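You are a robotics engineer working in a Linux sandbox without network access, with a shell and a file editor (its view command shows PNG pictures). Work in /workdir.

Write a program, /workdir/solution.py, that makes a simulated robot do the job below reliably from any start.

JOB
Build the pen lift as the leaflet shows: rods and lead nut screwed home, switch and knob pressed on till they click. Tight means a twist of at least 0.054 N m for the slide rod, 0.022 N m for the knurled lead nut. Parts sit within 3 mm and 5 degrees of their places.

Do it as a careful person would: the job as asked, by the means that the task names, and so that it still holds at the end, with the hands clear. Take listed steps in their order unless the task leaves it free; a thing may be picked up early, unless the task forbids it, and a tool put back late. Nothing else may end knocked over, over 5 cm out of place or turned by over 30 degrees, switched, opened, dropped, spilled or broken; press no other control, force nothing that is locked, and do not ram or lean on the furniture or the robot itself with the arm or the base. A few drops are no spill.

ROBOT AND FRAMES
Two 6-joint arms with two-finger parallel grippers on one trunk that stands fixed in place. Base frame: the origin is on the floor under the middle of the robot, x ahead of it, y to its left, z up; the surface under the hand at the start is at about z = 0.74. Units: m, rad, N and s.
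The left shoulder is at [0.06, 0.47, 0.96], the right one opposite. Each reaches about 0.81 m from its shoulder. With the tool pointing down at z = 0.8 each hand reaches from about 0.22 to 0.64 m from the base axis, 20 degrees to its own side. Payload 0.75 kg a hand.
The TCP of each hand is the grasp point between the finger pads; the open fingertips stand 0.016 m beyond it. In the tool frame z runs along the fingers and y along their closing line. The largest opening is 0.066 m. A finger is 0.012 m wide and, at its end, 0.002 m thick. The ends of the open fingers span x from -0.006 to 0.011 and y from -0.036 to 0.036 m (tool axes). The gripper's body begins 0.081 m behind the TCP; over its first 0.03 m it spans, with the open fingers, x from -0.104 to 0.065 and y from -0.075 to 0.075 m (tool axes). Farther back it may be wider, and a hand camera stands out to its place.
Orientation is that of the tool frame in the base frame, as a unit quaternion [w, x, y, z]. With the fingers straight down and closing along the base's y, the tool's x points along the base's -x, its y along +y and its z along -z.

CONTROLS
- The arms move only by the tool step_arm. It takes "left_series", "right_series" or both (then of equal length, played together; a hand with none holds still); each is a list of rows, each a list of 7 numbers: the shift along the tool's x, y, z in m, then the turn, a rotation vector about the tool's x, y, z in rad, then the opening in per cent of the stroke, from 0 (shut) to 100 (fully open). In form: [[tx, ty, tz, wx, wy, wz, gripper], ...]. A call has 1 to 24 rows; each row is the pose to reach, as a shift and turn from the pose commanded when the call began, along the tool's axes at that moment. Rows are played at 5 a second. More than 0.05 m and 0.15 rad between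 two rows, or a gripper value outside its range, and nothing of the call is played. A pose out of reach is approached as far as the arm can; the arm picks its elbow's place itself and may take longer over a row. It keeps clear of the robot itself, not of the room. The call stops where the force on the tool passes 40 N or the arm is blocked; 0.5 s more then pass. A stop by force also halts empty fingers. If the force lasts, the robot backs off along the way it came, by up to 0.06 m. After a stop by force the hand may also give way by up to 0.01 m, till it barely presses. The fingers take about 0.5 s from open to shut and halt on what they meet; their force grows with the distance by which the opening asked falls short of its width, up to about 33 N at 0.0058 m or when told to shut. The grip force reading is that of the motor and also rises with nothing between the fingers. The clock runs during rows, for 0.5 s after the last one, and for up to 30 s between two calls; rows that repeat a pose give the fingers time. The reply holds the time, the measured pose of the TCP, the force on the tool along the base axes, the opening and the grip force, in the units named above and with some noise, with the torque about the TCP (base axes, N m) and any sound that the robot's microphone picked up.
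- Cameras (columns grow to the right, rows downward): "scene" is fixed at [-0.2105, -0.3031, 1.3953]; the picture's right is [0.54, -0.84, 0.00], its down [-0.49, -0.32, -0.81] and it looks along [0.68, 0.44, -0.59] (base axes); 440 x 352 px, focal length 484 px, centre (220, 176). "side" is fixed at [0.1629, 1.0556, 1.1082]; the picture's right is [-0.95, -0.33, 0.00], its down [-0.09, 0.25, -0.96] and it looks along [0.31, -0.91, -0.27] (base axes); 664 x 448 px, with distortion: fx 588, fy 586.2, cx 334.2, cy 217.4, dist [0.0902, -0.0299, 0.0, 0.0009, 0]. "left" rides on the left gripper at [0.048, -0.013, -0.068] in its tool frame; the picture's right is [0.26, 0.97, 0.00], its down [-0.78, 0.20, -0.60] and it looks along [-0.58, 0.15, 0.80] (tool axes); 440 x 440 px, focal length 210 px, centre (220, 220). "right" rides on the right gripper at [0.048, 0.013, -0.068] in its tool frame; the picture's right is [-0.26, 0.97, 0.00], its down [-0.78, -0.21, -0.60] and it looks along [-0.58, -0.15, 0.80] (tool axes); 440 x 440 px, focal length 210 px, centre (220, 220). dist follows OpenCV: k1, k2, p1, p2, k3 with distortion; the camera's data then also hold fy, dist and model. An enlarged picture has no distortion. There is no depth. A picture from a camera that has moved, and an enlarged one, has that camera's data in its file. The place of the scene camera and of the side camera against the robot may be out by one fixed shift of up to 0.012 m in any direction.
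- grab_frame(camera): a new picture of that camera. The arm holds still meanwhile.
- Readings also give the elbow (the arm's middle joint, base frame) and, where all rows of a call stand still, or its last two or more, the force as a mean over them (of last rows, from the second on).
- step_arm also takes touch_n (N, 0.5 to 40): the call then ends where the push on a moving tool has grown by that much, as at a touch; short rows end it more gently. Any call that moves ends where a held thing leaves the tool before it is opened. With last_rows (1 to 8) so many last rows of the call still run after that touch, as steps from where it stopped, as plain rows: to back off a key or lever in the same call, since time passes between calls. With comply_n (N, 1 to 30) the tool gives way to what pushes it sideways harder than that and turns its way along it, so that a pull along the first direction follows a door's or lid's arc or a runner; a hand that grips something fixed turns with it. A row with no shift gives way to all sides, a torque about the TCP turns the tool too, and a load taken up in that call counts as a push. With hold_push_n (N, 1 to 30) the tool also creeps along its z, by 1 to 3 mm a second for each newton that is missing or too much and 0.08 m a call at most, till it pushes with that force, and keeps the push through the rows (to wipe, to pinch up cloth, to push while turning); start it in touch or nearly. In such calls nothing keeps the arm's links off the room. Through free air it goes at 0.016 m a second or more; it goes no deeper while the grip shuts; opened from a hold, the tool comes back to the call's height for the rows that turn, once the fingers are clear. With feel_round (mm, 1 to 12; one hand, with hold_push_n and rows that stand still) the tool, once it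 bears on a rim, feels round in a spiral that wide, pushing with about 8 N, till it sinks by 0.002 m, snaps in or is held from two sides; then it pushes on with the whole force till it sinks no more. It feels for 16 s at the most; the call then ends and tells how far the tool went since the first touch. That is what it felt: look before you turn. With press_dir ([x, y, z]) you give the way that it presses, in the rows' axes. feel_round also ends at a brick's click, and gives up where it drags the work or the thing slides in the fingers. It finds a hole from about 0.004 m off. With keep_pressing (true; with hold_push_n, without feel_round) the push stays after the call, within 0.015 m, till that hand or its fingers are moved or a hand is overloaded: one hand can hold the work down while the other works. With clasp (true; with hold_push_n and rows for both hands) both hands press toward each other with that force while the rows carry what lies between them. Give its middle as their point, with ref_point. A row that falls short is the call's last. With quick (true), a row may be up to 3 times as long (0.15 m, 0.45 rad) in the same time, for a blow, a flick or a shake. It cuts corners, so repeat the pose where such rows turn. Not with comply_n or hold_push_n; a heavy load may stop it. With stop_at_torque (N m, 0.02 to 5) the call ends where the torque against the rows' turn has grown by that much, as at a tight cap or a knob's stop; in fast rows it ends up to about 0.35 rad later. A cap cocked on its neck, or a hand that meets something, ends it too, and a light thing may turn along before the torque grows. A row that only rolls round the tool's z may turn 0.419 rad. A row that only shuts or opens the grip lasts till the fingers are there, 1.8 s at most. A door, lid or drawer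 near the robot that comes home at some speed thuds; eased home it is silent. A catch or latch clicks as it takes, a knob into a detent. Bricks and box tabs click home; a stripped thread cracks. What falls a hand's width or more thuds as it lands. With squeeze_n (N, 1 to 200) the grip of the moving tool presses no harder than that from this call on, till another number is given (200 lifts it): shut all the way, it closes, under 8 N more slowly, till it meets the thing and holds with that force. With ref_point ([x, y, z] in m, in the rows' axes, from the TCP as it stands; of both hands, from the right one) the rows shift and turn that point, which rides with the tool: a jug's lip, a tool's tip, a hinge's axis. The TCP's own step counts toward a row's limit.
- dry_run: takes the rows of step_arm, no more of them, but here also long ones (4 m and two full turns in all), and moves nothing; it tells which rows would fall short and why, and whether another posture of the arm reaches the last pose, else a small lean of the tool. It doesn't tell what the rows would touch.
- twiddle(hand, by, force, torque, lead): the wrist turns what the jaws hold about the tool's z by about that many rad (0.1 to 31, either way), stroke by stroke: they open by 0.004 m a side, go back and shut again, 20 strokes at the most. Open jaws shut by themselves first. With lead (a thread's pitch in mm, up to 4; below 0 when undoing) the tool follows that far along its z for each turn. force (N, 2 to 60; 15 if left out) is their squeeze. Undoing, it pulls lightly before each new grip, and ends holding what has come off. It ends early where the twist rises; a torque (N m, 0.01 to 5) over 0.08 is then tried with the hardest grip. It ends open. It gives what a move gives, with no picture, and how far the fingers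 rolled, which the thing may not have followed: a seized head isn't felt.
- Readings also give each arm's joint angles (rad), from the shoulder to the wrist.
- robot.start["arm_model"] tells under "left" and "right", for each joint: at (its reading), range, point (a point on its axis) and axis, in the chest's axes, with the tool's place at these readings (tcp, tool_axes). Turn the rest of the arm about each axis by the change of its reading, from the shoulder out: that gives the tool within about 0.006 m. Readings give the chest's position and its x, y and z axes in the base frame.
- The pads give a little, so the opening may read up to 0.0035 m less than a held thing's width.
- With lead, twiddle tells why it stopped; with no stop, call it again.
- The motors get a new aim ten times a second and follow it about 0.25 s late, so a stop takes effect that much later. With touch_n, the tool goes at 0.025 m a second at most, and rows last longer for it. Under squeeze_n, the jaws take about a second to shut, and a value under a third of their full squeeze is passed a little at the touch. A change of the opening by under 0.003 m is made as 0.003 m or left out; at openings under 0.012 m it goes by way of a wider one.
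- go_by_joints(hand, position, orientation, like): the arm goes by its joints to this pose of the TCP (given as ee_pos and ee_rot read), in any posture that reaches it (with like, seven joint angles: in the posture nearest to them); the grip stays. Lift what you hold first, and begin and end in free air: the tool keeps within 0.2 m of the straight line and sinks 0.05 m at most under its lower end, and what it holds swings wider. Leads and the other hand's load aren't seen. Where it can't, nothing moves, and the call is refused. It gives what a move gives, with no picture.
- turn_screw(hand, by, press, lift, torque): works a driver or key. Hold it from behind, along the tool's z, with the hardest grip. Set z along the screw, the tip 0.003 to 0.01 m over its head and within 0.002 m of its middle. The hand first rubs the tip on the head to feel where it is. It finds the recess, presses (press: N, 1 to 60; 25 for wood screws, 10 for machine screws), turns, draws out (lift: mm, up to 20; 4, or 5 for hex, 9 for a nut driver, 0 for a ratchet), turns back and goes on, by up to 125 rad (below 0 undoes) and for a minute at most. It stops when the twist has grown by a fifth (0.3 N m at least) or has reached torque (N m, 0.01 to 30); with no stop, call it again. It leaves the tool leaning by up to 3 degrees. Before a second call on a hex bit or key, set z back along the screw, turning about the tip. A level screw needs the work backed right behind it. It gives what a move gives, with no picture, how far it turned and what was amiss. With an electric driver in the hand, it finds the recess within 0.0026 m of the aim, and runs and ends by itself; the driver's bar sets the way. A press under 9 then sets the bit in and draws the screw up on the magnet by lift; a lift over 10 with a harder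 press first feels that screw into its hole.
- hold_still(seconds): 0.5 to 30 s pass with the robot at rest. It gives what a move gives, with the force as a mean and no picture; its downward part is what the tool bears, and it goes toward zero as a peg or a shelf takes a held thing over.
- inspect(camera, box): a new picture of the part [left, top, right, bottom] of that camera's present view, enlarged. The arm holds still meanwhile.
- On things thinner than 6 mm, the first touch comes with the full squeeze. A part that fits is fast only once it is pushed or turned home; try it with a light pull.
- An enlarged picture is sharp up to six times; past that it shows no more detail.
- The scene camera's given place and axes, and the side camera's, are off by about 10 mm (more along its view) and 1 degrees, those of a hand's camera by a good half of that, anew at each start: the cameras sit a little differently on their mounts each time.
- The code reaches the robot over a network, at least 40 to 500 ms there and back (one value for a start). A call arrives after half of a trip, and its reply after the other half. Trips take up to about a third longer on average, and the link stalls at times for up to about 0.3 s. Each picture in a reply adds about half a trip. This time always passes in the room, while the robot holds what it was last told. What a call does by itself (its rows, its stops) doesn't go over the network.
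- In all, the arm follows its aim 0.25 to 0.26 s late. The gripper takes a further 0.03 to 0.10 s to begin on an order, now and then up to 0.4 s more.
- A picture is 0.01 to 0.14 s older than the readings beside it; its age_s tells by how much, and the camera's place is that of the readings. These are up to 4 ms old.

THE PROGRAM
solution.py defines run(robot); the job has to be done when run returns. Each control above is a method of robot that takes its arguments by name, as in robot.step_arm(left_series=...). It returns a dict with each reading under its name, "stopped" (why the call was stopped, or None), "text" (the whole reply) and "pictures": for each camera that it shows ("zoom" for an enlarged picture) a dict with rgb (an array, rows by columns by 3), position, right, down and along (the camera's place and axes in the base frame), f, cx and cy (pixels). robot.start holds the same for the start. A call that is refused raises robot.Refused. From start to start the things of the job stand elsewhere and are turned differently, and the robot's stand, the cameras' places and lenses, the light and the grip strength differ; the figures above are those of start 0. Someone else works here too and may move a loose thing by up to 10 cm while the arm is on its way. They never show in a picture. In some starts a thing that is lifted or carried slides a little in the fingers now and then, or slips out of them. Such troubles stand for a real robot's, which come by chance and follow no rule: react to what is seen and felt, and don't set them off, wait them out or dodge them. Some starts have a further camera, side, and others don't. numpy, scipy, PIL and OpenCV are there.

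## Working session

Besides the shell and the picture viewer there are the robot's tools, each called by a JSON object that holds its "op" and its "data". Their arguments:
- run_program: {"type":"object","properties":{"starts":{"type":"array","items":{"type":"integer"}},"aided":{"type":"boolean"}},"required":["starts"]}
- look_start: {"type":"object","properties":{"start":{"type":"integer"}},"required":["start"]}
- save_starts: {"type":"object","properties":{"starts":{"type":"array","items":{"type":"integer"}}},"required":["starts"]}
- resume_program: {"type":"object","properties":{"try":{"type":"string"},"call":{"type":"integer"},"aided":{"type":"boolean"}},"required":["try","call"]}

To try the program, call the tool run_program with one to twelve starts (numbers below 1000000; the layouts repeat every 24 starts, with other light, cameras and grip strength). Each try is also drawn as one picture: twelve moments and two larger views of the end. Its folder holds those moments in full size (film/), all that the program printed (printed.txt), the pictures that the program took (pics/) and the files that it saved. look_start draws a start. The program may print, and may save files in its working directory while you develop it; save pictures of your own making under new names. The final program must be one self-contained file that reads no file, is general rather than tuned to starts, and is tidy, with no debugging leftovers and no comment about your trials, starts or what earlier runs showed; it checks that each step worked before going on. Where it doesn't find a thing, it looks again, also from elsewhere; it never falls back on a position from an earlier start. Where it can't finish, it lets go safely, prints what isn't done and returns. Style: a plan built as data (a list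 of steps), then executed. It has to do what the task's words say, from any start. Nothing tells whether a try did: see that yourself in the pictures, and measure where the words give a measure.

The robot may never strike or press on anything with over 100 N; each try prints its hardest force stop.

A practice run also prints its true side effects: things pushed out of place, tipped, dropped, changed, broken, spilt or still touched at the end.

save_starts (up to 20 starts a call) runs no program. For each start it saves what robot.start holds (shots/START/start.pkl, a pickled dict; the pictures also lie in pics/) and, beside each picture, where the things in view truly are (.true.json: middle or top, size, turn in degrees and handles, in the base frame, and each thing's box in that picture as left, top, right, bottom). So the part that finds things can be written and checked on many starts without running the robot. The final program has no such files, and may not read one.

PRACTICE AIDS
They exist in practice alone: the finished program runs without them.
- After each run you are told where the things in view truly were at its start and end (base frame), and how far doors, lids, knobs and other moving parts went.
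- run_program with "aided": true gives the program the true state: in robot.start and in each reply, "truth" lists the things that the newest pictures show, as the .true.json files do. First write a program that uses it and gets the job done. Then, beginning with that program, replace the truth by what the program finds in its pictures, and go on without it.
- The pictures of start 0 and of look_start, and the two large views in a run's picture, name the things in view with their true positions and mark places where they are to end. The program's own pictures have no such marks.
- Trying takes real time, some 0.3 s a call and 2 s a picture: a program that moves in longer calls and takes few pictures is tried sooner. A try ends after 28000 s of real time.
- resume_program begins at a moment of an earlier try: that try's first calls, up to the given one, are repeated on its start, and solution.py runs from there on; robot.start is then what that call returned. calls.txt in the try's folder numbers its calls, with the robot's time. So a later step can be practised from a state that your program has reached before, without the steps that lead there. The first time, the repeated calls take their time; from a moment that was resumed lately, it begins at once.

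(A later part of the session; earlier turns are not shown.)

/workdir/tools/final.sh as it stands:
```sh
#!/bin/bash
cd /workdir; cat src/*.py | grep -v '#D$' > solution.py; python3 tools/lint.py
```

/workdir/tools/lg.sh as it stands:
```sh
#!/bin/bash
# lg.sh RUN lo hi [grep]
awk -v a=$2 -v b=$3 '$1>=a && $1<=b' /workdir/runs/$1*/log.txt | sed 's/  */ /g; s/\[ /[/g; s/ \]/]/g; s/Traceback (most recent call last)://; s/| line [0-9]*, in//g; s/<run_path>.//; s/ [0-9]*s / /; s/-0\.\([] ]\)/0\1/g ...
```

{"op": "resume_program", "data": {"try": "048_start215", "call": 151}}

```text
start 215: the program ran to its end; ended at 534 s after 133 calls; force stops 0; side effects: none; picture: runs/057_start215/film.png
truly, at the start (base frame, m): pen lift base middle [0.461, 0.27, 0.755], turned -100.0 degrees; lead screw motor middle [0.598, 0.627, 0.817], turned -80.0 degrees; pen carriage middle [0.351, 0.524, 0.759], turned 90.0 degrees; stop sleeve middle [0.524, 0.419, 0.766], turned -31.0 degrees; linear bearing middle [0.487, -0.108, 0.754], turned -18.0 degrees; rubber bumper middle [0.591, 0.418, 0.745], turned 114.0 degrees; stop sleeve middle [0.437, 0.538, 0.766], turned -89.0 degrees; linear bearing middle [0.505, 0.109, 0.763], turned -35.0 degrees; rubber bumper middle [0.47, 0.05, 0.754], turned -90.0 degrees; top bridge middle [0.38, -0.137, 0.751], turned 100.0 degrees; red-sealed bearing middle [0.47, -0.006, 0.758], turned -90.0 degrees; plotter pen middle [0.442, 0.451, 0.803], turned -89.0 degrees; copper pen weight middle [0.548, 0.125, 0.756], turned 122.0 degrees; slide rod middle [0.505, 0.519, 0.81], turned -89.0 degrees; slide rod middle [0.506, 0.454, 0.81], turned -89.0 degrees; knurled lead nut middle [0.269, 0.232, 0.748], turned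 163.0 degrees
truly, at the end (base frame, m): pen lift base middle [0.46, 0.27, 0.755], turned -101.0 degrees; lead screw motor middle [0.47, 0.268, 0.831], turned -101.0 degrees; pen carriage middle [0.351, 0.524, 0.759], turned 89.0 degrees; stop sleeve middle [0.523, 0.419, 0.766], turned -31.0 degrees; linear bearing middle [0.487, -0.108, 0.754], turned -18.0 degrees; rubber bumper middle [0.591, 0.418, 0.745], turned 114.0 degrees; stop sleeve middle [0.436, 0.538, 0.766], turned -89.0 degrees; linear bearing middle [0.505, 0.109, 0.763], turned -35.0 degrees; rubber bumper middle [0.47, 0.05, 0.754], turned -90.0 degrees; top bridge middle [0.38, -0.137, 0.751], turned 100.0 degrees; red-sealed bearing middle [0.47, -0.006, 0.758], turned -90.0 degrees; plotter pen middle [0.441, 0.451, 0.803], turned -89.0 degrees; copper pen weight middle [0.548, 0.125, 0.756], turned 122.0 degrees; slide rod middle [0.504, 0.519, 0.81], turned -89.0 degrees; slide rod middle [0.46, 0.217, 0.824], turned -154.0 degrees; knurled lead nut middle [0.269, 0.232, 0.748], turned 163.0 degrees
done
```

```bash
cd /workdir; W=150 tools/lg.sh 057 0 400 | grep -v -E "turned|drift|front" | head -70
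```

```text
0 == pick slide rod left cost 0.02 lean 0.00 tilt 0.00
3 hover slide rod sup 0.89 n 141 [0.3 1.2 0.4] [0.2 0.2 0]
3 ridges 0 0
3 ends 0.83 0.57
6 gripped [-0.5 0 -0.2] 8.60 33.10
8 held slide rod sup 0.87 n 163 [-0.7 0 0] [0.1 -0.4 0]
21 ridges 0.01 0 0 0.04
21 ends 2.57 2.95
21 found slide rod 0.97;
26 ridges 0 0.01 0.01 0
26 ends 2.30 2.72
26 found slide rod 0.98;
26 == pick slide rod left cost 1.20 lean 52.34 tilt 82.34
29 hover slide rod sup 0.78 n 191 [0 -1.8 0] [-1.3 0 -0.1]
31 ridges 0 0 0 0 0 0
31 ends 2.36 1.82
34 gripped [-0.7 -0.1 -0.1] 8.60 32.90
36 held slide rod sup 0.74 n 116 [0.6 0.1 -0.4] [-0.7 -0.6 -0.3]
36 put down 3.11 [508 455.7 747.6]
39 held slide rod sup 0.82 n 114 [0 0 0] [0.3 0 0.1]
40 mouth slide rod sup 0.43 n 46 [0.4 0.6 0] [0 0 0]
44 over entry [0 0 0.1]
45 entered 35.40 [0.8 -0.4 -4.6]
46 entered 28.40 [0.4 -0.6 -4.3]
47 entered 24.40 [-0.1 -0.4 -2.7]
50 == pick slide rod left cost 0.02 lean 0.00 tilt 0.00
53 hover slide rod sup 0.85 n 141 [0.6 1.5 0.3] [-0.5 0.5 0]
53 ridges 0 0
53 ends 0.81 0.57
58 gripped [-0.2 0.1 -0.8] 8.60 33.40
60 held slide rod sup 0.77 n 164 [-0.4 0 0.1] [0.6 -0.1 0]
63 held slide rod sup 0.70 n 162 [0 0 1.1] [-0.4 0 0]
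64 mouth slide rod sup 0.57 n 52 [-1 0 0] [0 0 0]
67 over entry [0.3 0.1 0.7]
68 entered 6.50 [1.6 -0.6 1.4]
70 pulled 0.84 7.17 1.08
133 placed slide rod sup 0.85 n 180 [-0.5 -0.3 1.3] [0.2 0.5 0]
```

```bash
cd /workdir && rm -rf /tmp/src_058 && cp -r src /tmp/src_058 && tools/final.sh; wc solution.py; sed -n 1,32p solution.py; grep -n -i -E "\b(trial|earlier|debug|todo|truth|pickle|open\(|imwrite|log\(|show\(|peek|save\()" solution.py; echo ---; grep -n "#" solution.py | cut -c1-150; awk 'length>120' solution.py | wc -l; grep -n "print(" solution.py | cut -c1-150
```

```text
unused ['press', 'release', 'run', 'screw', 'snap']
release {'step'}
  2738  17617 138360 solution.py
"""Builds the pen lift as its leaflet shows.

Both hand cameras first look over the table: the pictures calibrate the arms and show where the parts are.
Then the steps of PLAN are carried out one by one. Each part is taken up, set upright or handed on to the left
arm if need be, measured in the fingers, lined up with its place by sight, made fast, and looked at once more.
"""
from contextlib import contextmanager
from functools import cached_property, lru_cache
from itertools import product

import cv2
import numpy as np
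from scipy import ndimage
from scipy.spatial.transform import Rotation

EX, EY, EZ = np.eye(3)
MM = 0.001
TABLE = 0.74


# ---------------------------------------------------------------- geometry

def unit(v):
    return v / np.maximum(np.linalg.norm(v, axis=-1, keepdims=True), 1e-12)


def norm(v):
    return float(np.linalg.norm(v))


def turn(w):
    """Rotation matrix of a rotation vector."""
1661:# Ranges of log(red / green), log(blue / green) and log(green), each taken relative to the mat's.
1675:    r, g, b = np.moveaxis(np.log(rgb + np.float32(3)), -1, 0)
1808:    shade = np.log(view.sample(uv, view.rgb).mean(-1) + 20)
1955:                total += pixels ** 2 * np.clip(np.log(inner / outer) / 0.25 - 1, -1, 1)
---
21:# ---------------------------------------------------------------- geometry
90:# ---------------------------------------------------------------- arm kinematics
151:# ---------------------------------------------------------------- pictures and model fitting
518:# ---------------------------------------------------------------- the gripper's shape
522:# Sections of a finger in mm: z, least and greatest x, inner and outer y beyond half the opening.
595:# ---------------------------------------------------------------- one arm
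615:    # How far a joint rests from its aim (sag) and lags behind it (slack), in rad; the shoulder's grow with its load.
836:# ---------------------------------------------------------------- the things of the job (sizes in mm)
997:# ---------------------------------------------------------------- calibration on the boards
1114:# ---------------------------------------------------------------- what stands where, and free ways between it
1298:# ---------------------------------------------------------------- the plan
1337:# ---------------------------------------------------------------- choosing grasps
1659:# ---------------------------------------------------------------- finding the parts
1661:# Ranges of log(red / green), log(blue / green) and log(green), each taken relative to the mat's.
1968:# The postures in the order of search, with the scores at which a part is worth a closer look, and is taken as found.
2025:# ---------------------------------------------------------------- looking over the table
2027:# For each hand: the point of the table it points at, its turn about itself and its lean to the side.
2218:# ---------------------------------------------------------------- taking parts up and setting them down
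2494:# ---------------------------------------------------------------- building
0
2479:                print(f"Trying again: {error}.")
2491:                    print(f"While clearing away: {error}.")
2597:                print(f"The {step.kind.name} looks home, but could not be felt or heard to be fast.")
2735:            print(f"Step {step.number}: the {step.kind.name} is in place.")
2737:        print(f"Stopping: {error}. Not fitted: {', '.join(step.kind.name for step in to_do)}.")
```

{"op": "run_program", "data": {"starts": [224,225]}}

```text
start 224: the program ran to its end; ended at 2150 s after 958 calls; force stops 0; side effects: none; picture: runs/058_start224/film.png
truly, at the start (base frame, m): pen lift base middle [0.474, 0.241, 0.755], turned -87.0 degrees; lead screw motor middle [0.652, 0.543, 0.817], turned 115.0 degrees; pen carriage middle [0.34, 0.505, 0.759], turned -85.0 degrees; stop sleeve middle [0.579, 0.504, 0.757], turned -21.0 degrees; linear bearing middle [0.306, 0.239, 0.754], turned 178.0 degrees; rubber bumper middle [0.511, -0.024, 0.754], turned 114.0 degrees; stop sleeve middle [0.428, 0.472, 0.766], turned -90.0 degrees; linear bearing middle [0.566, 0.334, 0.754], turned 36.0 degrees; rubber bumper middle [0.47, 0.0, 0.754], turned -90.0 degrees; top bridge middle [0.365, 0.012, 0.762], turned -77.0 degrees; red-sealed bearing middle [0.47, -0.056, 0.758], turned -90.0 degrees; plotter pen middle [0.433, 0.385, 0.803], turned -90.0 degrees; copper pen weight middle [0.295, -0.085, 0.747], turned 172.0 degrees; slide rod middle [0.496, 0.452, 0.81], turned -90.0 degrees; slide rod middle [0.497, 0.387, 0.81], turned -90.0 degrees; knurled lead nut middle [0.344, -0.21, 0.748], turned -152.0 degrees
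truly, at the end (base frame, m): pen lift base middle [0.473, 0.241, 0.755], turned -87.0 degrees; lead screw motor middle [0.483, 0.241, 0.831], turned -88.0 degrees; pen carriage middle [0.462, 0.24, 0.814], turned -87.0 degrees; stop sleeve middle [0.485, 0.19, 0.787], turned -12.0 degrees; linear bearing middle [0.485, 0.19, 0.823], turned -112.0 degrees; rubber bumper middle [0.479, 0.294, 0.842], turned 170.0 degrees; stop sleeve middle [0.48, 0.293, 0.787], turned 139.0 degrees; linear bearing middle [0.479, 0.293, 0.823], turned -27.0 degrees; rubber bumper middle [0.485, 0.189, 0.842], turned -34.0 degrees; top bridge middle [0.483, 0.242, 0.881], turned -87.0 degrees; red-sealed bearing middle [0.483, 0.241, 0.886], turned -54.0 degrees; plotter pen middle [0.44, 0.239, 0.811], turned -179.0 degrees; copper pen weight middle [0.439, 0.239, 0.833], turned -90.0 degrees; slide rod middle [0.485, 0.19, 0.824], turned 116.0 degrees; slide rod middle [0.48, 0.293, 0.824], turned 128.0 degrees; knurled lead nut middle [0.483, 0.241, 0.828], turned -141.0 degrees
Step 2: the motor is in place.
Step 3: the slide rod is in place.
Step 3: the slide rod is in place.
Step 4: the stop sleeve is in place.
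Step 4: the stop sleeve is in place.
Trying again: the carriage is not where it was.
Step 5: the carriage is in place.
Step 6: the linear bearing is in place.
Step 6: the linear bearing is in place.
Step 7: the lead nut is in place.
Step 7: the switch is in place.
Step 8: the bumper is in place.
Step 8: the bumper is in place.
Trying again: the bridge is not where it was.
Step 9: the bridge is in place.
Step 10: the red bearing is in place.
Step 11: the knob is in place.
Step 12: the pen is in place.
Step 13: the weight is in place.

start 225: the program ran to its end; ended at 1874 s after 990 calls; force stops 0; side effects: none; picture: runs/058_start225/film.png
truly, at the start (base frame, m): pen lift base middle [0.436, 0.076, 0.755], turned -88.0 degrees; lead screw motor middle [0.62, 0.348, 0.817], turned -149.0 degrees; pen carriage middle [0.337, 0.292, 0.759], turned -90.0 degrees; stop sleeve middle [0.563, 0.279, 0.757], turned -19.0 degrees; linear bearing middle [0.624, -0.225, 0.754], turned -15.0 degrees; rubber bumper middle [0.313, 0.168, 0.745], turned 30.0 degrees; stop sleeve middle [0.408, 0.325, 0.766], turned -90.0 degrees; linear bearing middle [0.588, -0.335, 0.754], turned -73.0 degrees; rubber bumper middle [0.42, -0.15, 0.754], turned -90.0 degrees; top bridge middle [0.372, -0.134, 0.759], turned -95.0 degrees; red-sealed bearing middle [0.42, -0.206, 0.758], turned -90.0 degrees; plotter pen middle [0.412, 0.238, 0.803], turned -90.0 degrees; copper pen weight middle [0.3, -0.104, 0.756], turned 110.0 degrees; slide rod middle [0.476, 0.305, 0.81], turned -90.0 degrees; slide rod middle [0.476, 0.24, 0.81], turned -90.0 degrees; knurled lead nut middle [0.433, -0.267, 0.757], turned -25.0 degrees
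truly, at the end (base frame, m): pen lift base middle [0.412, 0.095, 0.755], turned -87.0 degrees; lead screw motor middle [0.422, 0.095, 0.831], turned -88.0 degrees; pen carriage middle [0.401, 0.095, 0.814], turned -88.0 degrees; stop sleeve middle [0.419, 0.147, 0.787], turned -30.0 degrees; linear bearing middle [0.419, 0.147, 0.823], turned 134.0 degrees; rubber bumper middle [0.424, 0.044, 0.842], turned -146.0 degrees; stop sleeve middle [0.424, 0.044, 0.787], turned 80.0 degrees; linear bearing middle [0.424, 0.044, 0.823], turned 147.0 degrees; rubber bumper middle [0.419, 0.147, 0.842], turned -29.0 degrees; top bridge middle [0.422, 0.095, 0.881], turned 93.0 degrees; red-sealed bearing middle [0.422, 0.095, 0.886], turned 61.0 degrees; plotter pen middle [0.38, 0.094, 0.812], turned 179.0 degrees; copper pen weight middle [0.38, 0.094, 0.833], turned 158.0 degrees; slide rod middle [0.424, 0.043, 0.824], turned 76.0 degrees; slide rod middle [0.419, 0.147, 0.824], turned 96.0 degrees; knurled lead nut middle [0.422, 0.095, 0.828], turned 58.0 degrees
Step 2: the motor is in place.
Step 3: the slide rod is in place.
Step 3: the slide rod is in place.
Step 4: the stop sleeve is in place.
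Step 4: the stop sleeve is in place.
Step 5: the carriage is in place.
Step 6: the linear bearing is in place.
Step 6: the linear bearing is in place.
Step 7: the lead nut is in place.
Step 7: the switch is in place.
Step 8: the bumper is in place.
Step 8: the bumper is in place.
Step 9: the bridge is in place.
Step 10: the red bearing is in place.
Trying again: the knob is not where it was.
Step 11: the knob is in place.
Step 12: the pen is in place.
Step 13: the weight is in place.
```

```bash
cd /workdir; ls -la --time-style=full-iso runs/058_start224 runs/058_start225 | cut -c24-110; uptime; ps aux --sort=-%cpu | head -5 | cut -c1-150; df -h /workdir | tail -1; ls runs/058_start224/film
```

```text
ent    4096 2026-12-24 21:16:12.163677522 +0000 .
ent    4096 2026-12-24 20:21:49.739824034 +0000 ..
ent   20297 1970-01-01 00:00:00.000000000 +0000 calls.txt
ent    4096 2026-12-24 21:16:12.063677526 +0000 film
ent 1082968 1970-01-01 00:00:00.000000000 +0000 film.png
ent   20480 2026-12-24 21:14:05.721743733 +0000 pics
ent     677 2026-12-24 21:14:05.831683195 +0000 printed.txt
ent  138360 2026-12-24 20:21:49.748256343 +0000 solution.py



ent    4096 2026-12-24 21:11:23.767690473 +0000 .
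ent    4096 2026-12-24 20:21:49.739824034 +0000 ..
ent   20900 1970-01-01 00:00:00.000000000 +0000 calls.txt
ent    4096 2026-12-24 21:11:23.694176994 +0000 film
ent 1178094 1970-01-01 00:00:00.000000000 +0000 film.png
ent   20480 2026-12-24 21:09:13.371187800 +0000 pics
ent     627 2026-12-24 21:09:13.443696326 +0000 printed.txt
ent  138360 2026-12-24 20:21:49.480995293 +0000 solution.py
 21:19:02 up 19:55,  0 users,  load average: 0.00, 0.02, 0.04
USER       PID %CPU %MEM    VSZ   RSS TTY      STAT START   TIME COMMAND
root         1  0.5  0.3  67800 15024 ?        S<Ll 01:23   6:45 /process_api --firecracker-init --addr 0.0.0.0:2024 --max-ws-buffer-size 32768 --bloc
root     13460  0.4  0.0      0     0 ?        I    17:39   0:59 [kdamond.0]
root     15365  0.0  0.0      0     0 ?        I    20:21   0:00 [kworker/0:1-virtio_vsock]
/dev/vda        252G   17G   65G  21% /
00_0s.png
01_50s.png
02_98s.png
03_178s.png
04_308s.png
05_489s.png
06_752s.png
07_979s.png
08_1214s.png
09_1422s.png
10_1754s.png
11_2150s.png
```

View /workdir/runs/058_start224/film.png

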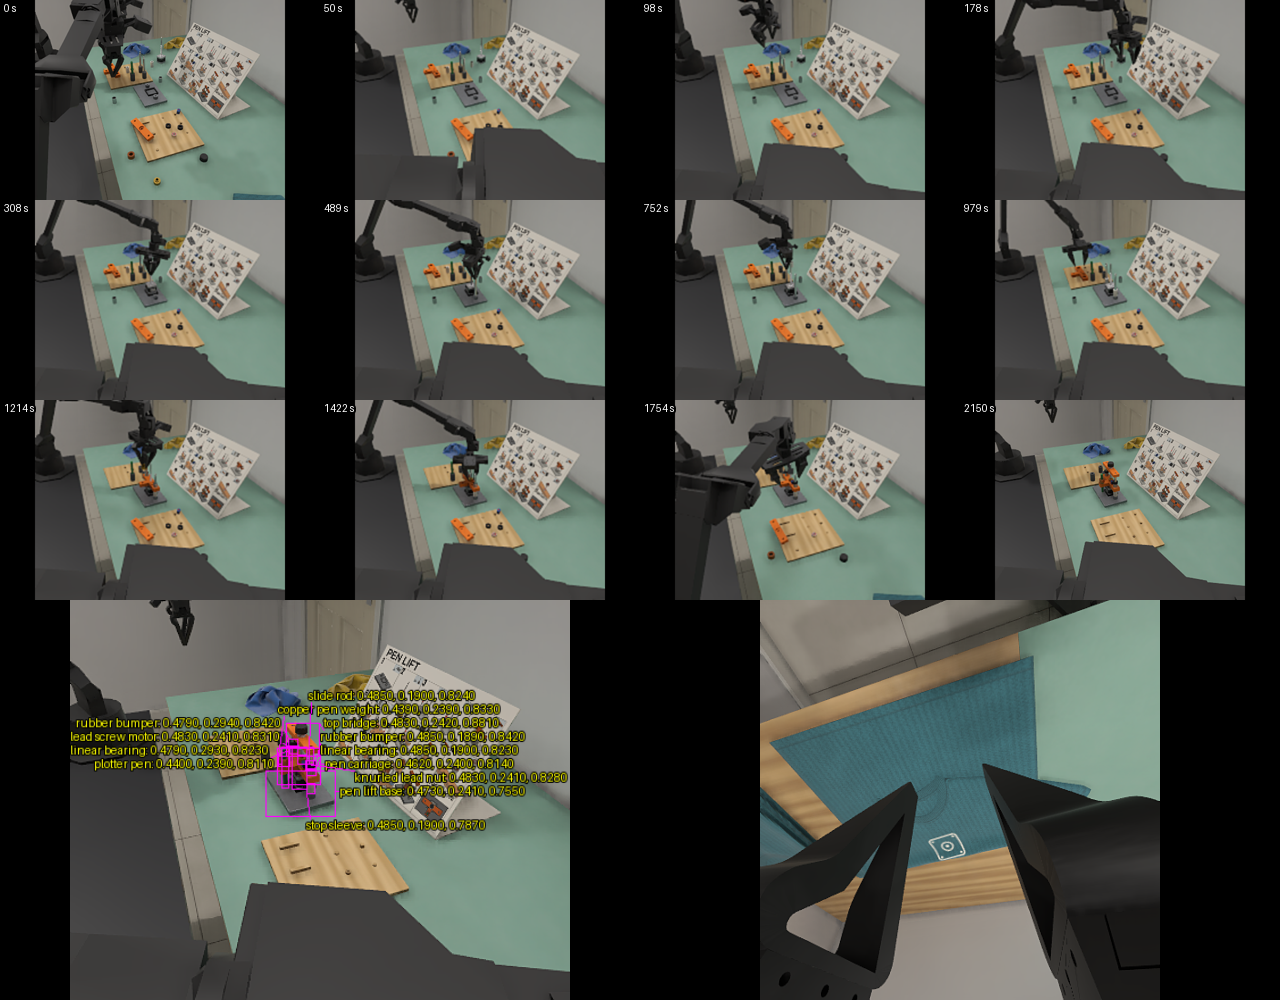

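{"op": "run_program", "data": {"starts": [228,229,230,231,232,233,234,235,236,237]}}

```text
start 228: the program ran to its end; ended at 1988 s after 909 calls; force stops 0; side effects: none; picture: runs/059_start228/film.png
truly, at the start (base frame, m): pen lift base middle [0.425, 0.288, 0.755], turned -80.0 degrees; lead screw motor middle [0.527, 0.678, 0.817], turned -156.0 degrees; pen carriage middle [0.337, 0.492, 0.759], turned -90.0 degrees; stop sleeve middle [0.593, 0.566, 0.757], turned 52.0 degrees; linear bearing middle [0.293, -0.04, 0.763], turned -115.0 degrees; rubber bumper middle [0.339, -0.136, 0.745], turned -109.0 degrees; stop sleeve middle [0.408, 0.525, 0.766], turned -90.0 degrees; linear bearing middle [0.535, -0.063, 0.749], turned 90.0 degrees; rubber bumper middle [0.42, 0.05, 0.754], turned -90.0 degrees; top bridge middle [0.494, 0.116, 0.76], turned 47.0 degrees; red-sealed bearing middle [0.42, -0.006, 0.758], turned -90.0 degrees; plotter pen middle [0.412, 0.438, 0.803], turned -90.0 degrees; copper pen weight middle [0.583, -0.108, 0.747], turned 32.0 degrees; slide rod middle [0.476, 0.505, 0.81], turned -90.0 degrees; slide rod middle [0.476, 0.44, 0.81], turned -90.0 degrees; knurled lead nut middle [0.283, -0.084, 0.753], turned 97.0 degrees
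truly, at the end (base frame, m): pen lift base middle [0.423, 0.287, 0.755], turned -80.0 degrees; lead screw motor middle [0.433, 0.289, 0.831], turned -81.0 degrees; pen carriage middle [0.412, 0.286, 0.814], turned -80.0 degrees; stop sleeve middle [0.441, 0.238, 0.787], turned 73.0 degrees; linear bearing middle [0.441, 0.238, 0.823], turned -98.0 degrees; rubber bumper middle [0.423, 0.34, 0.842], turned -44.0 degrees; stop sleeve middle [0.423, 0.34, 0.787], turned 141.0 degrees; linear bearing middle [0.423, 0.34, 0.823], turned -138.0 degrees; rubber bumper middle [0.441, 0.238, 0.842], turned 14.0 degrees; top bridge middle [0.433, 0.289, 0.881], turned 100.0 degrees; red-sealed bearing middle [0.433, 0.289, 0.886], turned -69.0 degrees; plotter pen middle [0.391, 0.282, 0.812], turned -171.0 degrees; copper pen weight middle [0.391, 0.281, 0.833], turned 106.0 degrees; slide rod middle [0.442, 0.238, 0.824], turned 101.0 degrees; slide rod middle [0.424, 0.34, 0.824], turned 123.0 degrees; knurled lead nut middle [0.433, 0.289, 0.828], turned -92.0 degrees
Step 2: the motor is in place.
Step 3: the slide rod is in place.
Step 3: the slide rod is in place.
Step 4: the stop sleeve is in place.
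Step 4: the stop sleeve is in place.
Step 5: the carriage is in place.
Step 6: the linear bearing is in place.
Step 6: the linear bearing is in place.
Step 7: the lead nut is in place.
Step 7: the switch is in place.
Step 8: the bumper is in place.
Step 8: the bumper is in place.
Step 9: the bridge is in place.
Step 10: the red bearing is in place.
Step 11: the knob is in place.
Step 12: the pen is in place.
Step 13: the weight is in place.

start 229: the program ran to its end; ended at 1878 s after 830 calls; force stops 0; side effects: none; picture: runs/059_start229/film.png
truly, at the start (base frame, m): pen lift base middle [0.44, 0.171, 0.755], turned -90.0 degrees; lead screw motor middle [0.538, 0.321, 0.817], turned -111.0 degrees; pen carriage middle [0.323, 0.394, 0.759], turned -85.0 degrees; stop sleeve middle [0.334, 0.266, 0.757], turned -18.0 degrees; linear bearing middle [0.558, 0.068, 0.754], turned 147.0 degrees; rubber bumper middle [0.295, -0.108, 0.754], turned 109.0 degrees; stop sleeve middle [0.39, 0.432, 0.766], turned -85.0 degrees; linear bearing middle [0.422, 0.06, 0.754], turned -108.0 degrees; rubber bumper middle [0.42, -0.05, 0.754], turned -90.0 degrees; top bridge middle [0.337, 0.027, 0.759], turned -74.0 degrees; red-sealed bearing middle [0.42, -0.106, 0.758], turned -90.0 degrees; plotter pen middle [0.401, 0.346, 0.803], turned -85.0 degrees; copper pen weight middle [0.609, -0.105, 0.747], turned -94.0 degrees; slide rod middle [0.46, 0.417, 0.81], turned -85.0 degrees; slide rod middle [0.465, 0.353, 0.81], turned -85.0 degrees; knurled lead nut middle [0.543, 0.221, 0.748], turned -139.0 degrees
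truly, at the end (base frame, m): pen lift base middle [0.436, 0.172, 0.755], turned -90.0 degrees; lead screw motor middle [0.446, 0.172, 0.831], turned -90.0 degrees; pen carriage middle [0.425, 0.172, 0.814], turned -90.0 degrees; stop sleeve middle [0.446, 0.224, 0.787], turned 119.0 degrees; linear bearing middle [0.446, 0.224, 0.823], turned -163.0 degrees; rubber bumper middle [0.446, 0.12, 0.842], turned -176.0 degrees; stop sleeve middle [0.446, 0.12, 0.787], turned 65.0 degrees; linear bearing middle [0.446, 0.12, 0.823], turned -82.0 degrees; rubber bumper middle [0.446, 0.224, 0.842], turned 164.0 degrees; top bridge middle [0.446, 0.172, 0.881], turned -90.0 degrees; red-sealed bearing middle [0.446, 0.172, 0.886], turned -10.0 degrees; plotter pen middle [0.404, 0.173, 0.812], turned -175.0 degrees; copper pen weight middle [0.403, 0.173, 0.833], turned -144.0 degrees; slide rod middle [0.446, 0.224, 0.824], turned 119.0 degrees; slide rod middle [0.446, 0.12, 0.824], turned 96.0 degrees; knurled lead nut middle [0.446, 0.172, 0.828], turned 9.0 degrees
Step 2: the motor is in place.
Step 3: the slide rod is in place.
Step 3: the slide rod is in place.
Trying again: the stop sleeve is not where it was.
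Step 4: the stop sleeve is in place.
Step 4: the stop sleeve is in place.
Step 5: the carriage is in place.
Step 6: the linear bearing is in place.
Step 6: the linear bearing is in place.
Step 7: the lead nut is in place.
Step 7: the switch is in place.
Step 8: the bumper is in place.
Step 8: the bumper is in place.
Step 9: the bridge is in place.
Step 10: the red bearing is in place.
Step 11: the knob is in place.
Step 12: the pen is in place.
Step 13: the weight is in place.

start 230: the program ran to its end; ended at 2057 s after 1001 calls; force stops 0; side effects: none; picture: runs/059_start230/film.png
truly, at the start (base frame, m): pen lift base middle [0.419, 0.072, 0.755], turned -97.0 degrees; lead screw motor middle [0.493, 0.455, 0.817], turned 41.0 degrees; pen carriage middle [0.34, 0.326, 0.759], turned -87.0 degrees; stop sleeve middle [0.481, 0.334, 0.766], turned -13.0 degrees; linear bearing middle [0.531, -0.039, 0.754], turned -71.0 degrees; rubber bumper middle [0.481, -0.245, 0.754], turned 73.0 degrees; stop sleeve middle [0.415, 0.324, 0.766], turned -90.0 degrees; linear bearing middle [0.569, -0.284, 0.754], turned 41.0 degrees; rubber bumper middle [0.41, -0.153, 0.754], turned -88.0 degrees; top bridge middle [0.322, -0.223, 0.76], turned 66.0 degrees; red-sealed bearing middle [0.412, -0.209, 0.758], turned -88.0 degrees; plotter pen middle [0.418, 0.237, 0.803], turned -90.0 degrees; copper pen weight middle [0.432, -0.053, 0.753], turned 107.0 degrees; slide rod middle [0.483, 0.304, 0.81], turned -90.0 degrees; slide rod middle [0.482, 0.239, 0.81], turned -90.0 degrees; knurled lead nut middle [0.447, -0.332, 0.748], turned -174.0 degrees
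truly, at the end (base frame, m): pen lift base middle [0.409, 0.087, 0.755], turned -96.0 degrees; lead screw motor middle [0.42, 0.085, 0.831], turned -96.0 degrees; pen carriage middle [0.399, 0.088, 0.814], turned -96.0 degrees; stop sleeve middle [0.424, 0.138, 0.787], turned 60.0 degrees; linear bearing middle [0.425, 0.138, 0.823], turned 91.0 degrees; rubber bumper middle [0.425, 0.137, 0.842], turned -113.0 degrees; stop sleeve middle [0.413, 0.034, 0.787], turned 63.0 degrees; linear bearing middle [0.414, 0.034, 0.823], turned 72.0 degrees; rubber bumper middle [0.414, 0.034, 0.842], turned 178.0 degrees; top bridge middle [0.42, 0.086, 0.881], turned 84.0 degrees; red-sealed bearing middle [0.42, 0.086, 0.886], turned 40.0 degrees; plotter pen middle [0.377, 0.09, 0.812], turned 172.0 degrees; copper pen weight middle [0.377, 0.091, 0.833], turned 165.0 degrees; slide rod middle [0.414, 0.034, 0.824], turned 83.0 degrees; slide rod middle [0.425, 0.137, 0.824], turned 105.0 degrees; knurled lead nut middle [0.42, 0.085, 0.828], turned -100.0 degrees
Step 2: the motor is in place.
Step 3: the slide rod is in place.
Step 3: the slide rod is in place.
Step 4: the stop sleeve is in place.
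Step 4: the stop sleeve is in place.
Step 5: the carriage is in place.
Trying again: the linear bearing is not where it was.
Step 6: the linear bearing is in place.
Step 6: the linear bearing is in place.
Step 7: the lead nut is in place.
Step 7: the switch is in place.
Step 8: the bumper is in place.
Step 8: the bumper is in place.
Step 9: the bridge is in place.
Step 10: the red bearing is in place.
Step 11: the knob is in place.
Step 12: the pen is in place.
Step 13: the weight is in place.

start 231: the program ran to its end; ended at 2309 s after 996 calls; force stops 0; side effects: none; picture: runs/059_start231/film.png
truly, at the start (base frame, m): pen lift base middle [0.467, 0.213, 0.755], turned -85.0 degrees; lead screw motor middle [0.471, 0.619, 0.817], turned -135.0 degrees; pen carriage middle [0.402, 0.441, 0.759], turned -90.0 degrees; stop sleeve middle [0.59, 0.315, 0.757], turned -123.0 degrees; linear bearing middle [0.311, 0.178, 0.754], turned 26.0 degrees; rubber bumper middle [0.566, 0.03, 0.751], turned -15.0 degrees; stop sleeve middle [0.473, 0.473, 0.766], turned -90.0 degrees; linear bearing middle [0.611, 0.262, 0.754], turned -68.0 degrees; rubber bumper middle [0.471, -0.001, 0.754], turned -90.0 degrees; top bridge middle [0.417, 0.006, 0.76], turned 17.0 degrees; red-sealed bearing middle [0.47, -0.056, 0.758], turned -90.0 degrees; plotter pen middle [0.476, 0.386, 0.803], turned -90.0 degrees; copper pen weight middle [0.461, -0.164, 0.747], turned 16.0 degrees; slide rod middle [0.541, 0.453, 0.81], turned -90.0 degrees; slide rod middle [0.54, 0.388, 0.81], turned -90.0 degrees; knurled lead nut middle [0.598, 0.156, 0.748], turned 157.0 degrees
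truly, at the end (base frame, m): pen lift base middle [0.466, 0.212, 0.755], turned -85.0 degrees; lead screw motor middle [0.476, 0.213, 0.831], turned -85.0 degrees; pen carriage middle [0.455, 0.211, 0.814], turned -85.0 degrees; stop sleeve middle [0.48, 0.161, 0.787], turned -100.0 degrees; linear bearing middle [0.48, 0.161, 0.823], turned 152.0 degrees; rubber bumper middle [0.471, 0.265, 0.842], turned 76.0 degrees; stop sleeve middle [0.471, 0.265, 0.787], turned 27.0 degrees; linear bearing middle [0.471, 0.265, 0.823], turned 144.0 degrees; rubber bumper middle [0.48, 0.161, 0.842], turned 7.0 degrees; top bridge middle [0.476, 0.213, 0.881], turned 95.0 degrees; red-sealed bearing middle [0.476, 0.213, 0.886], turned 152.0 degrees; plotter pen middle [0.434, 0.209, 0.812], turned -174.0 degrees; copper pen weight middle [0.433, 0.21, 0.833], turned -112.0 degrees; slide rod middle [0.48, 0.161, 0.824], turned 87.0 degrees; slide rod middle [0.471, 0.265, 0.824], turned 117.0 degrees; knurled lead nut middle [0.476, 0.213, 0.828], turned 171.0 degrees
Step 2: the motor is in place.
Step 3: the slide rod is in place.
Step 3: the slide rod is in place.
Trying again: the stop sleeve is not where it was.
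Step 4: the stop sleeve is in place.
Step 4: the stop sleeve is in place.
Trying again: the left arm was stopped: stopped in row 6 (left hand): the held thing left the tool; the commanded pose is now the measured one.
Step 5: the carriage is in place.
Step 6: the linear bearing is in place.
Step 6: the linear bearing is in place.
Trying again: the left arm was stopped: stopped in row 7 (left hand): the held thing left the tool; the commanded pose is now the measured one.
Step 7: the lead nut is in place.
Step 7: the switch is in place.
Step 8: the bumper is in place.
Trying again: the bumper does not sit well in the fingers.
Step 8: the bumper is in place.
Step 9: the bridge is in place.
Step 10: the red bearing is in place.
Step 11: the knob is in place.
Step 12: the pen is in place.
Step 13: the weight is in place.

start 232: the program ran to its end; ended at 2180 s after 930 calls; force stops 0; side effects: none; picture: runs/059_start232/film.png
truly, at the start (base frame, m): pen lift base middle [0.476, 0.131, 0.755], turned -98.0 degrees; lead screw motor middle [0.593, 0.327, 0.817], turned -2.0 degrees; pen carriage middle [0.387, 0.342, 0.759], turned -90.0 degrees; stop sleeve middle [0.593, 0.518, 0.757], turned -4.0 degrees; linear bearing middle [0.596, 0.165, 0.754], turned -20.0 degrees; rubber bumper middle [0.466, -0.316, 0.745], turned -33.0 degrees; stop sleeve middle [0.458, 0.375, 0.766], turned -90.0 degrees; linear bearing middle [0.501, -0.191, 0.763], turned -142.0 degrees; rubber bumper middle [0.47, -0.1, 0.754], turned -90.0 degrees; top bridge middle [0.595, -0.19, 0.751], turned 123.0 degrees; red-sealed bearing middle [0.47, -0.156, 0.758], turned -90.0 degrees; plotter pen middle [0.462, 0.288, 0.803], turned -90.0 degrees;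 copper pen weight middle [0.444, -0.023, 0.756], turned -131.0 degrees; slide rod middle [0.526, 0.355, 0.81], turned -90.0 degrees; slide rod middle [0.526, 0.29, 0.81], turned -90.0 degrees; knurled lead nut middle [0.608, -0.319, 0.748], turned -78.0 degrees
truly, at the end (base frame, m): pen lift base middle [0.475, 0.131, 0.755], turned -98.0 degrees; lead screw motor middle [0.486, 0.13, 0.831], turned -98.0 degrees; pen carriage middle [0.465, 0.133, 0.814], turned -98.0 degrees; stop sleeve middle [0.478, 0.079, 0.787], turned 3.0 degrees; linear bearing middle [0.479, 0.079, 0.823], turned 58.0 degrees; rubber bumper middle [0.492, 0.182, 0.842], turned -174.0 degrees; stop sleeve middle [0.492, 0.182, 0.787], turned 29.0 degrees; linear bearing middle [0.492, 0.181, 0.823], turned -43.0 degrees; rubber bumper middle [0.478, 0.079, 0.842], turned 138.0 degrees; top bridge middle [0.486, 0.13, 0.881], turned -98.0 degrees; red-sealed bearing middle [0.486, 0.13, 0.886], turned 103.0 degrees; plotter pen middle [0.444, 0.136, 0.812], turned -166.0 degrees; copper pen weight middle [0.444, 0.136, 0.833], turned -122.0 degrees; slide rod middle [0.478, 0.078, 0.824], turned 71.0 degrees; slide rod middle [0.492, 0.181, 0.824], turned 105.0 degrees; knurled lead nut middle [0.486, 0.13, 0.828], turned -82.0 degrees
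Step 2: the motor is in place.
Step 3: the slide rod is in place.
Step 3: the slide rod is in place.
Step 4: the stop sleeve is in place.
Step 4: the stop sleeve is in place.
Step 5: the carriage is in place.
Step 6: the linear bearing is in place.
Step 6: the linear bearing is in place.
Step 7: the lead nut is in place.
Step 7: the switch is in place.
Step 8: the bumper is in place.
Step 8: the bumper is in place.
Step 9: the bridge is in place.
Step 10: the red bearing is in place.
Step 11: the knob is in place.
Step 12: the pen is in place.
Step 13: the weight is in place.

start 233: the program ran to its end; ended at 1794 s after 919 calls; force stops 0; side effects: none; picture: runs/059_start233/film.png
truly, at the start (base frame, m): pen lift base middle [0.476, 0.131, 0.755], turned -90.0 degrees; lead screw motor middle [0.49, 0.446, 0.826], turned 2.0 degrees; pen carriage middle [0.369, 0.337, 0.759], turned -92.0 degrees; stop sleeve middle [0.453, 0.5, 0.757], turned -69.0 degrees; linear bearing middle [0.527, -0.157, 0.763], turned 113.0 degrees; rubber bumper middle [0.572, 0.071, 0.745], turned -9.0 degrees; stop sleeve middle [0.441, 0.368, 0.766], turned -92.0 degrees; linear bearing middle [0.629, -0.038, 0.754], turned -72.0 degrees; rubber bumper middle [0.47, -0.1, 0.754], turned -90.0 degrees; top bridge middle [0.428, -0.058, 0.761], turned -17.0 degrees; red-sealed bearing middle [0.47, -0.156, 0.758], turned -90.0 degrees; plotter pen middle [0.442, 0.281, 0.803], turned -92.0 degrees; copper pen weight middle [0.588, -0.168, 0.747], turned -40.0 degrees; slide rod middle [0.508, 0.346, 0.81], turned -92.0 degrees; slide rod middle [0.506, 0.281, 0.81], turned -92.0 degrees; knurled lead nut middle [0.393, -0.301, 0.748], turned 54.0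 degrees
truly, at the end (base frame, m): pen lift base middle [0.459, 0.141, 0.755], turned -88.0 degrees; lead screw motor middle [0.469, 0.142, 0.831], turned -89.0 degrees; pen carriage middle [0.448, 0.141, 0.814], turned -88.0 degrees; stop sleeve middle [0.467, 0.194, 0.787], turned -104.0 degrees; linear bearing middle [0.47, 0.09, 0.823], turned 129.0 degrees; rubber bumper middle [0.467, 0.194, 0.842], turned 121.0 degrees; stop sleeve middle [0.47, 0.09, 0.787], turned 75.0 degrees; linear bearing middle [0.467, 0.193, 0.823], turned 47.0 degrees; rubber bumper middle [0.47, 0.09, 0.842], turned 17.0 degrees; top bridge middle [0.469, 0.142, 0.881], turned -88.0 degrees; red-sealed bearing middle [0.469, 0.142, 0.886], turned -76.0 degrees; plotter pen middle [0.427, 0.14, 0.812], turned -174.0 degrees; copper pen weight middle [0.426, 0.14, 0.833], turned 45.0 degrees; slide rod middle [0.47, 0.09, 0.824], turned 90.0 degrees; slide rod middle [0.467, 0.194, 0.824], turned 90.0 degrees; knurled lead nut middle [0.469, 0.142, 0.828], turned -10.0 degrees
Step 2: the motor is in place.
Step 3: the slide rod is in place.
Step 3: the slide rod is in place.
Step 4: the stop sleeve is in place.
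Step 4: the stop sleeve is in place.
Step 5: the carriage is in place.
Step 6: the linear bearing is in place.
Step 6: the linear bearing is in place.
Step 7: the lead nut is in place.
Step 7: the switch is in place.
Step 8: the bumper is in place.
Step 8: the bumper is in place.
Step 9: the bridge is in place.
Step 10: the red bearing is in place.
Step 11: the knob is in place.
Step 12: the pen is in place.
Step 13: the weight is in place.

start 234: the program ran to its end; ended at 1933 s after 945 calls; force stops 0; side effects: none; picture: runs/059_start234/film.png
truly, at the start (base frame, m): pen lift base middle [0.457, 0.184, 0.755], turned -76.0 degrees; lead screw motor middle [0.4, 0.519, 0.826], turned -6.0 degrees; pen carriage middle [0.324, 0.403, 0.759], turned -92.0 degrees; stop sleeve middle [0.597, 0.442, 0.757], turned -80.0 degrees; linear bearing middle [0.572, -0.166, 0.754], turned 156.0 degrees; rubber bumper middle [0.517, -0.014, 0.75], turned 36.0 degrees; stop sleeve middle [0.396, 0.434, 0.766], turned -92.0 degrees; linear bearing middle [0.301, -0.153, 0.763], turned 171.0 degrees; rubber bumper middle [0.42, -0.05, 0.754], turned -90.0 degrees; top bridge middle [0.37, -0.011, 0.759], turned -120.0 degrees; red-sealed bearing middle [0.42, -0.106, 0.758], turned -90.0 degrees; plotter pen middle [0.397, 0.346, 0.803], turned -92.0 degrees; copper pen weight middle [0.449, 0.051, 0.752], turned 79.0 degrees; slide rod middle [0.463, 0.411, 0.81], turned -92.0 degrees; slide rod middle [0.461, 0.346, 0.81], turned -92.0 degrees; knurled lead nut middle [0.508, 0.03, 0.757], turned -29.0 degrees
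truly, at the end (base frame, m): pen lift base middle [0.456, 0.184, 0.755], turned -76.0 degrees; lead screw motor middle [0.466, 0.186, 0.831], turned -76.0 degrees; pen carriage middle [0.445, 0.182, 0.814], turned -76.0 degrees; stop sleeve middle [0.452, 0.237, 0.787], turned -16.0 degrees; linear bearing middle [0.453, 0.237, 0.823], turned 25.0 degrees; rubber bumper middle [0.453, 0.237, 0.842], turned -42.0 degrees; stop sleeve middle [0.478, 0.136, 0.787], turned 124.0 degrees; linear bearing middle [0.478, 0.136, 0.823], turned -87.0 degrees; rubber bumper middle [0.478, 0.136, 0.842], turned -19.0 degrees; top bridge middle [0.466, 0.187, 0.881], turned -76.0 degrees; red-sealed bearing middle [0.466, 0.187, 0.886], turned 25.0 degrees; plotter pen middle [0.425, 0.176, 0.812], turned -165.0 degrees; copper pen weight middle [0.424, 0.176, 0.833], turned 28.0 degrees; slide rod middle [0.478, 0.136, 0.824], turned 101.0 degrees; slide rod middle [0.453, 0.237, 0.824], turned 102.0 degrees; knurled lead nut middle [0.466, 0.186, 0.828], turned -109.0 degrees
Step 2: the motor is in place.
Step 3: the slide rod is in place.
Step 3: the slide rod is in place.
Step 4: the stop sleeve is in place.
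Step 4: the stop sleeve is in place.
Step 5: the carriage is in place.
Step 6: the linear bearing is in place.
Step 6: the linear bearing is in place.
Step 7: the lead nut is in place.
Trying again: the switch is not where it was.
Step 7: the switch is in place.
Step 8: the bumper is in place.
Step 8: the bumper is in place.
Step 9: the bridge is in place.
Step 10: the red bearing is in place.
Step 11: the knob is in place.
Step 12: the pen is in place.
Step 13: the weight is in place.

start 235: the program ran to its end; ended at 1913 s after 964 calls; force stops 0; side effects: none; picture: runs/059_start235/film.png
truly, at the start (base frame, m): pen lift base middle [0.436, 0.169, 0.755], turned -90.0 degrees; lead screw motor middle [0.335, 0.579, 0.817], turned 60.0 degrees; pen carriage middle [0.316, 0.343, 0.759], turned -92.0 degrees; stop sleeve middle [0.566, 0.247, 0.757], turned -104.0 degrees; linear bearing middle [0.47, -0.094, 0.763], turned 170.0 degrees; rubber bumper middle [0.544, 0.079, 0.745], turned 88.0 degrees; stop sleeve middle [0.408, 0.425, 0.766], turned -90.0 degrees; linear bearing middle [0.547, -0.031, 0.754], turned -134.0 degrees; rubber bumper middle [0.42, -0.05, 0.754], turned -91.0 degrees; top bridge middle [0.385, 0.0, 0.755], turned 88.0 degrees; red-sealed bearing middle [0.42, -0.106, 0.758], turned -90.0 degrees; plotter pen middle [0.412, 0.338, 0.803], turned -90.0 degrees; copper pen weight middle [0.496, 0.021, 0.756], turned -56.0 degrees; slide rod middle [0.476, 0.405, 0.81], turned -90.0 degrees; slide rod middle [0.476, 0.34, 0.81], turned -90.0 degrees; knurled lead nut middle [0.273, -0.048, 0.751], turned -96.0 degrees
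truly, at the end (base frame, m): pen lift base middle [0.432, 0.17, 0.755], turned -89.0 degrees; lead screw motor middle [0.443, 0.171, 0.831], turned -89.0 degrees; pen carriage middle [0.422, 0.171, 0.814], turned -89.0 degrees; stop sleeve middle [0.443, 0.119, 0.787], turned -62.0 degrees; linear bearing middle [0.444, 0.119, 0.823], turned -128.0 degrees; rubber bumper middle [0.443, 0.119, 0.842], turned 149.0 degrees; stop sleeve middle [0.441, 0.223, 0.787], turned -126.0 degrees; linear bearing middle [0.441, 0.223, 0.823], turned 147.0 degrees; rubber bumper middle [0.441, 0.223, 0.842], turned -72.0 degrees; top bridge middle [0.442, 0.171, 0.881], turned 91.0 degrees; red-sealed bearing middle [0.443, 0.171, 0.886], turned -147.0 degrees; plotter pen middle [0.4, 0.17, 0.812], turned -179.0 degrees; copper pen weight middle [0.4, 0.17, 0.833], turned 42.0 degrees; slide rod middle [0.444, 0.119, 0.824], turned 92.0 degrees; slide rod middle [0.441, 0.223, 0.824], turned 114.0 degrees; knurled lead nut middle [0.443, 0.171, 0.828], turned 1.0 degrees
Step 2: the motor is in place.
Step 3: the slide rod is in place.
Step 3: the slide rod is in place.
Step 4: the stop sleeve is in place.
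Step 4: the stop sleeve is in place.
Step 5: the carriage is in place.
Trying again: the left hand is held up by something.
Step 6: the linear bearing is in place.
Trying again: the linear bearing is not where it was.
Step 6: the linear bearing is in place.
Step 7: the lead nut is in place.
Step 7: the switch is in place.
Step 8: the bumper is in place.
Step 8: the bumper is in place.
Step 9: the bridge is in place.
Step 10: the red bearing is in place.
Step 11: the knob is in place.
Step 12: the pen is in place.
Step 13: the weight is in place.

start 236: the program ran to its end; ended at 1688 s after 866 calls; force stops 0; side effects: none; picture: runs/059_start236/film.png
truly, at the start (base frame, m): pen lift base middle [0.478, 0.245, 0.755], turned -93.0 degrees; lead screw motor middle [0.525, 0.558, 0.826], turned 77.0 degrees; pen carriage middle [0.41, 0.599, 0.756], turned -99.0 degrees; stop sleeve middle [0.49, 0.51, 0.766], turned 104.0 degrees; linear bearing middle [0.578, -0.062, 0.754], turned -180.0 degrees; rubber bumper middle [0.593, 0.064, 0.745], turned 47.0 degrees; stop sleeve middle [0.458, 0.475, 0.766], turned -90.0 degrees; linear bearing middle [0.527, -0.207, 0.754], turned 71.0 degrees; rubber bumper middle [0.47, 0.0, 0.754], turned -90.0 degrees; top bridge middle [0.404, 0.073, 0.759], turned -144.0 degrees; red-sealed bearing middle [0.47, -0.056, 0.758], turned -90.0 degrees; plotter pen middle [0.462, 0.388, 0.803], turned -90.0 degrees; copper pen weight middle [0.587, 0.186, 0.747], turned -13.0 degrees; slide rod middle [0.526, 0.455, 0.81], turned -90.0 degrees; slide rod middle [0.526, 0.39, 0.81], turned -90.0 degrees; knurled lead nut middle [0.59, 0.121, 0.748], turned 28.0 degrees
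truly, at the end (base frame, m): pen lift base middle [0.478, 0.245, 0.755], turned -94.0 degrees; lead screw motor middle [0.488, 0.244, 0.831], turned -94.0 degrees; pen carriage middle [0.467, 0.246, 0.814], turned -94.0 degrees; stop sleeve middle [0.484, 0.193, 0.787], turned -21.0 degrees; linear bearing middle [0.491, 0.297, 0.823], turned -105.0 degrees; rubber bumper middle [0.491, 0.297, 0.842], turned 76.0 degrees; stop sleeve middle [0.491, 0.297, 0.787], turned 115.0 degrees; linear bearing middle [0.484, 0.193, 0.823], turned -23.0 degrees; rubber bumper middle [0.484, 0.193, 0.842], turned -37.0 degrees; top bridge middle [0.488, 0.245, 0.881], turned -94.0 degrees; red-sealed bearing middle [0.488, 0.244, 0.886], turned -83.0 degrees; plotter pen middle [0.446, 0.248, 0.812], turned -4.0 degrees; copper pen weight middle [0.446, 0.248, 0.833], turned 29.0 degrees; slide rod middle [0.484, 0.193, 0.824], turned 110.0 degrees; slide rod middle [0.491, 0.297, 0.824], turned 110.0 degrees; knurled lead nut middle [0.488, 0.244, 0.828], turned 151.0 degrees
Step 2: the motor is in place.
Step 3: the slide rod is in place.
Step 3: the slide rod is in place.
Step 4: the stop sleeve is in place.
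Step 4: the stop sleeve is in place.
Step 5: the carriage is in place.
Step 6: the linear bearing is in place.
Step 6: the linear bearing is in place.
Step 7: the lead nut is in place.
Step 7: the switch is in place.
Step 8: the bumper is in place.
Step 8: the bumper is in place.
Step 9: the bridge is in place.
Step 10: the red bearing is in place.
Step 11: the knob is in place.
Step 12: the pen is in place.
Step 13: the weight is in place.

start 237: the program ran to its end; ended at 2359 s after 1064 calls; force stops 0; side effects: none; picture: runs/059_start237/film.png
truly, at the start (base frame, m): pen lift base middle [0.47, 0.018, 0.755], turned -80.0 degrees; lead screw motor middle [0.586, 0.03, 0.817], turned 19.0 degrees; pen carriage middle [0.359, 0.243, 0.759], turned -92.0 degrees; stop sleeve middle [0.703, 0.298, 0.757], turned -103.0 degrees; linear bearing middle [0.593, 0.143, 0.754], turned 103.0 degrees; rubber bumper middle [0.603, -0.118, 0.745], turned -29.0 degrees; stop sleeve middle [0.43, 0.273, 0.766], turned -92.0 degrees; linear bearing middle [0.7, -0.273, 0.754], turned -163.0 degrees; rubber bumper middle [0.47, -0.2, 0.754], turned -90.0 degrees; top bridge middle [0.42, -0.37, 0.752], turned -85.0 degrees; red-sealed bearing middle [0.47, -0.256, 0.758], turned -90.0 degrees; plotter pen middle [0.431, 0.186, 0.803], turned -92.0 degrees; copper pen weight middle [0.585, -0.228, 0.747], turned -108.0 degrees; slide rod middle [0.498, 0.251, 0.81], turned -92.0 degrees; slide rod middle [0.495, 0.186, 0.81], turned -92.0 degrees; knurled lead nut middle [0.614, -0.375, 0.748], turned 129.0 degrees
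truly, at the end (base frame, m): pen lift base middle [0.363, 0.05, 0.755], turned -78.0 degrees; lead screw motor middle [0.373, 0.052, 0.831], turned -79.0 degrees; pen carriage middle [0.353, 0.049, 0.814], turned -78.0 degrees; stop sleeve middle [0.383, 0.002, 0.787], turned -67.0 degrees; linear bearing middle [0.383, 0.002, 0.823], turned 112.0 degrees; rubber bumper middle [0.362, 0.104, 0.842], turned 79.0 degrees; stop sleeve middle [0.362, 0.103, 0.787], turned -99.0 degrees; linear bearing middle [0.362, 0.103, 0.823], turned 136.0 degrees; rubber bumper middle [0.383, 0.002, 0.842], turned 143.0 degrees; top bridge middle [0.373, 0.052, 0.881], turned 102.0 degrees; red-sealed bearing middle [0.373, 0.052, 0.886], turned -65.0 degrees; plotter pen middle [0.332, 0.045, 0.812], turned -170.0 degrees; copper pen weight middle [0.332, 0.045, 0.833], turned -143.0 degrees; slide rod middle [0.383, 0.001, 0.824], turned 76.0 degrees; slide rod middle [0.362, 0.103, 0.824], turned 75.0 degrees; knurled lead nut middle [0.373, 0.052, 0.828], turned 10.0 degrees
Step 2: the motor is in place.
Step 3: the slide rod is in place.
Step 3: the slide rod is in place.
Step 4: the stop sleeve is in place.
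Step 4: the stop sleeve is in place.
Step 5: the carriage is in place.
Step 6: the linear bearing is in place.
Step 6: the linear bearing is in place.
Step 7: the lead nut is in place.
Step 7: the switch is in place.
Step 8: the bumper is in place.
Step 8: the bumper is in place.
Step 9: the bridge is in place.
Step 10: the red bearing is in place.
Trying again: the knob is not where it was.
Step 11: the knob is in place.
Step 12: the pen is in place.
Step 13: the weight is in place.
```

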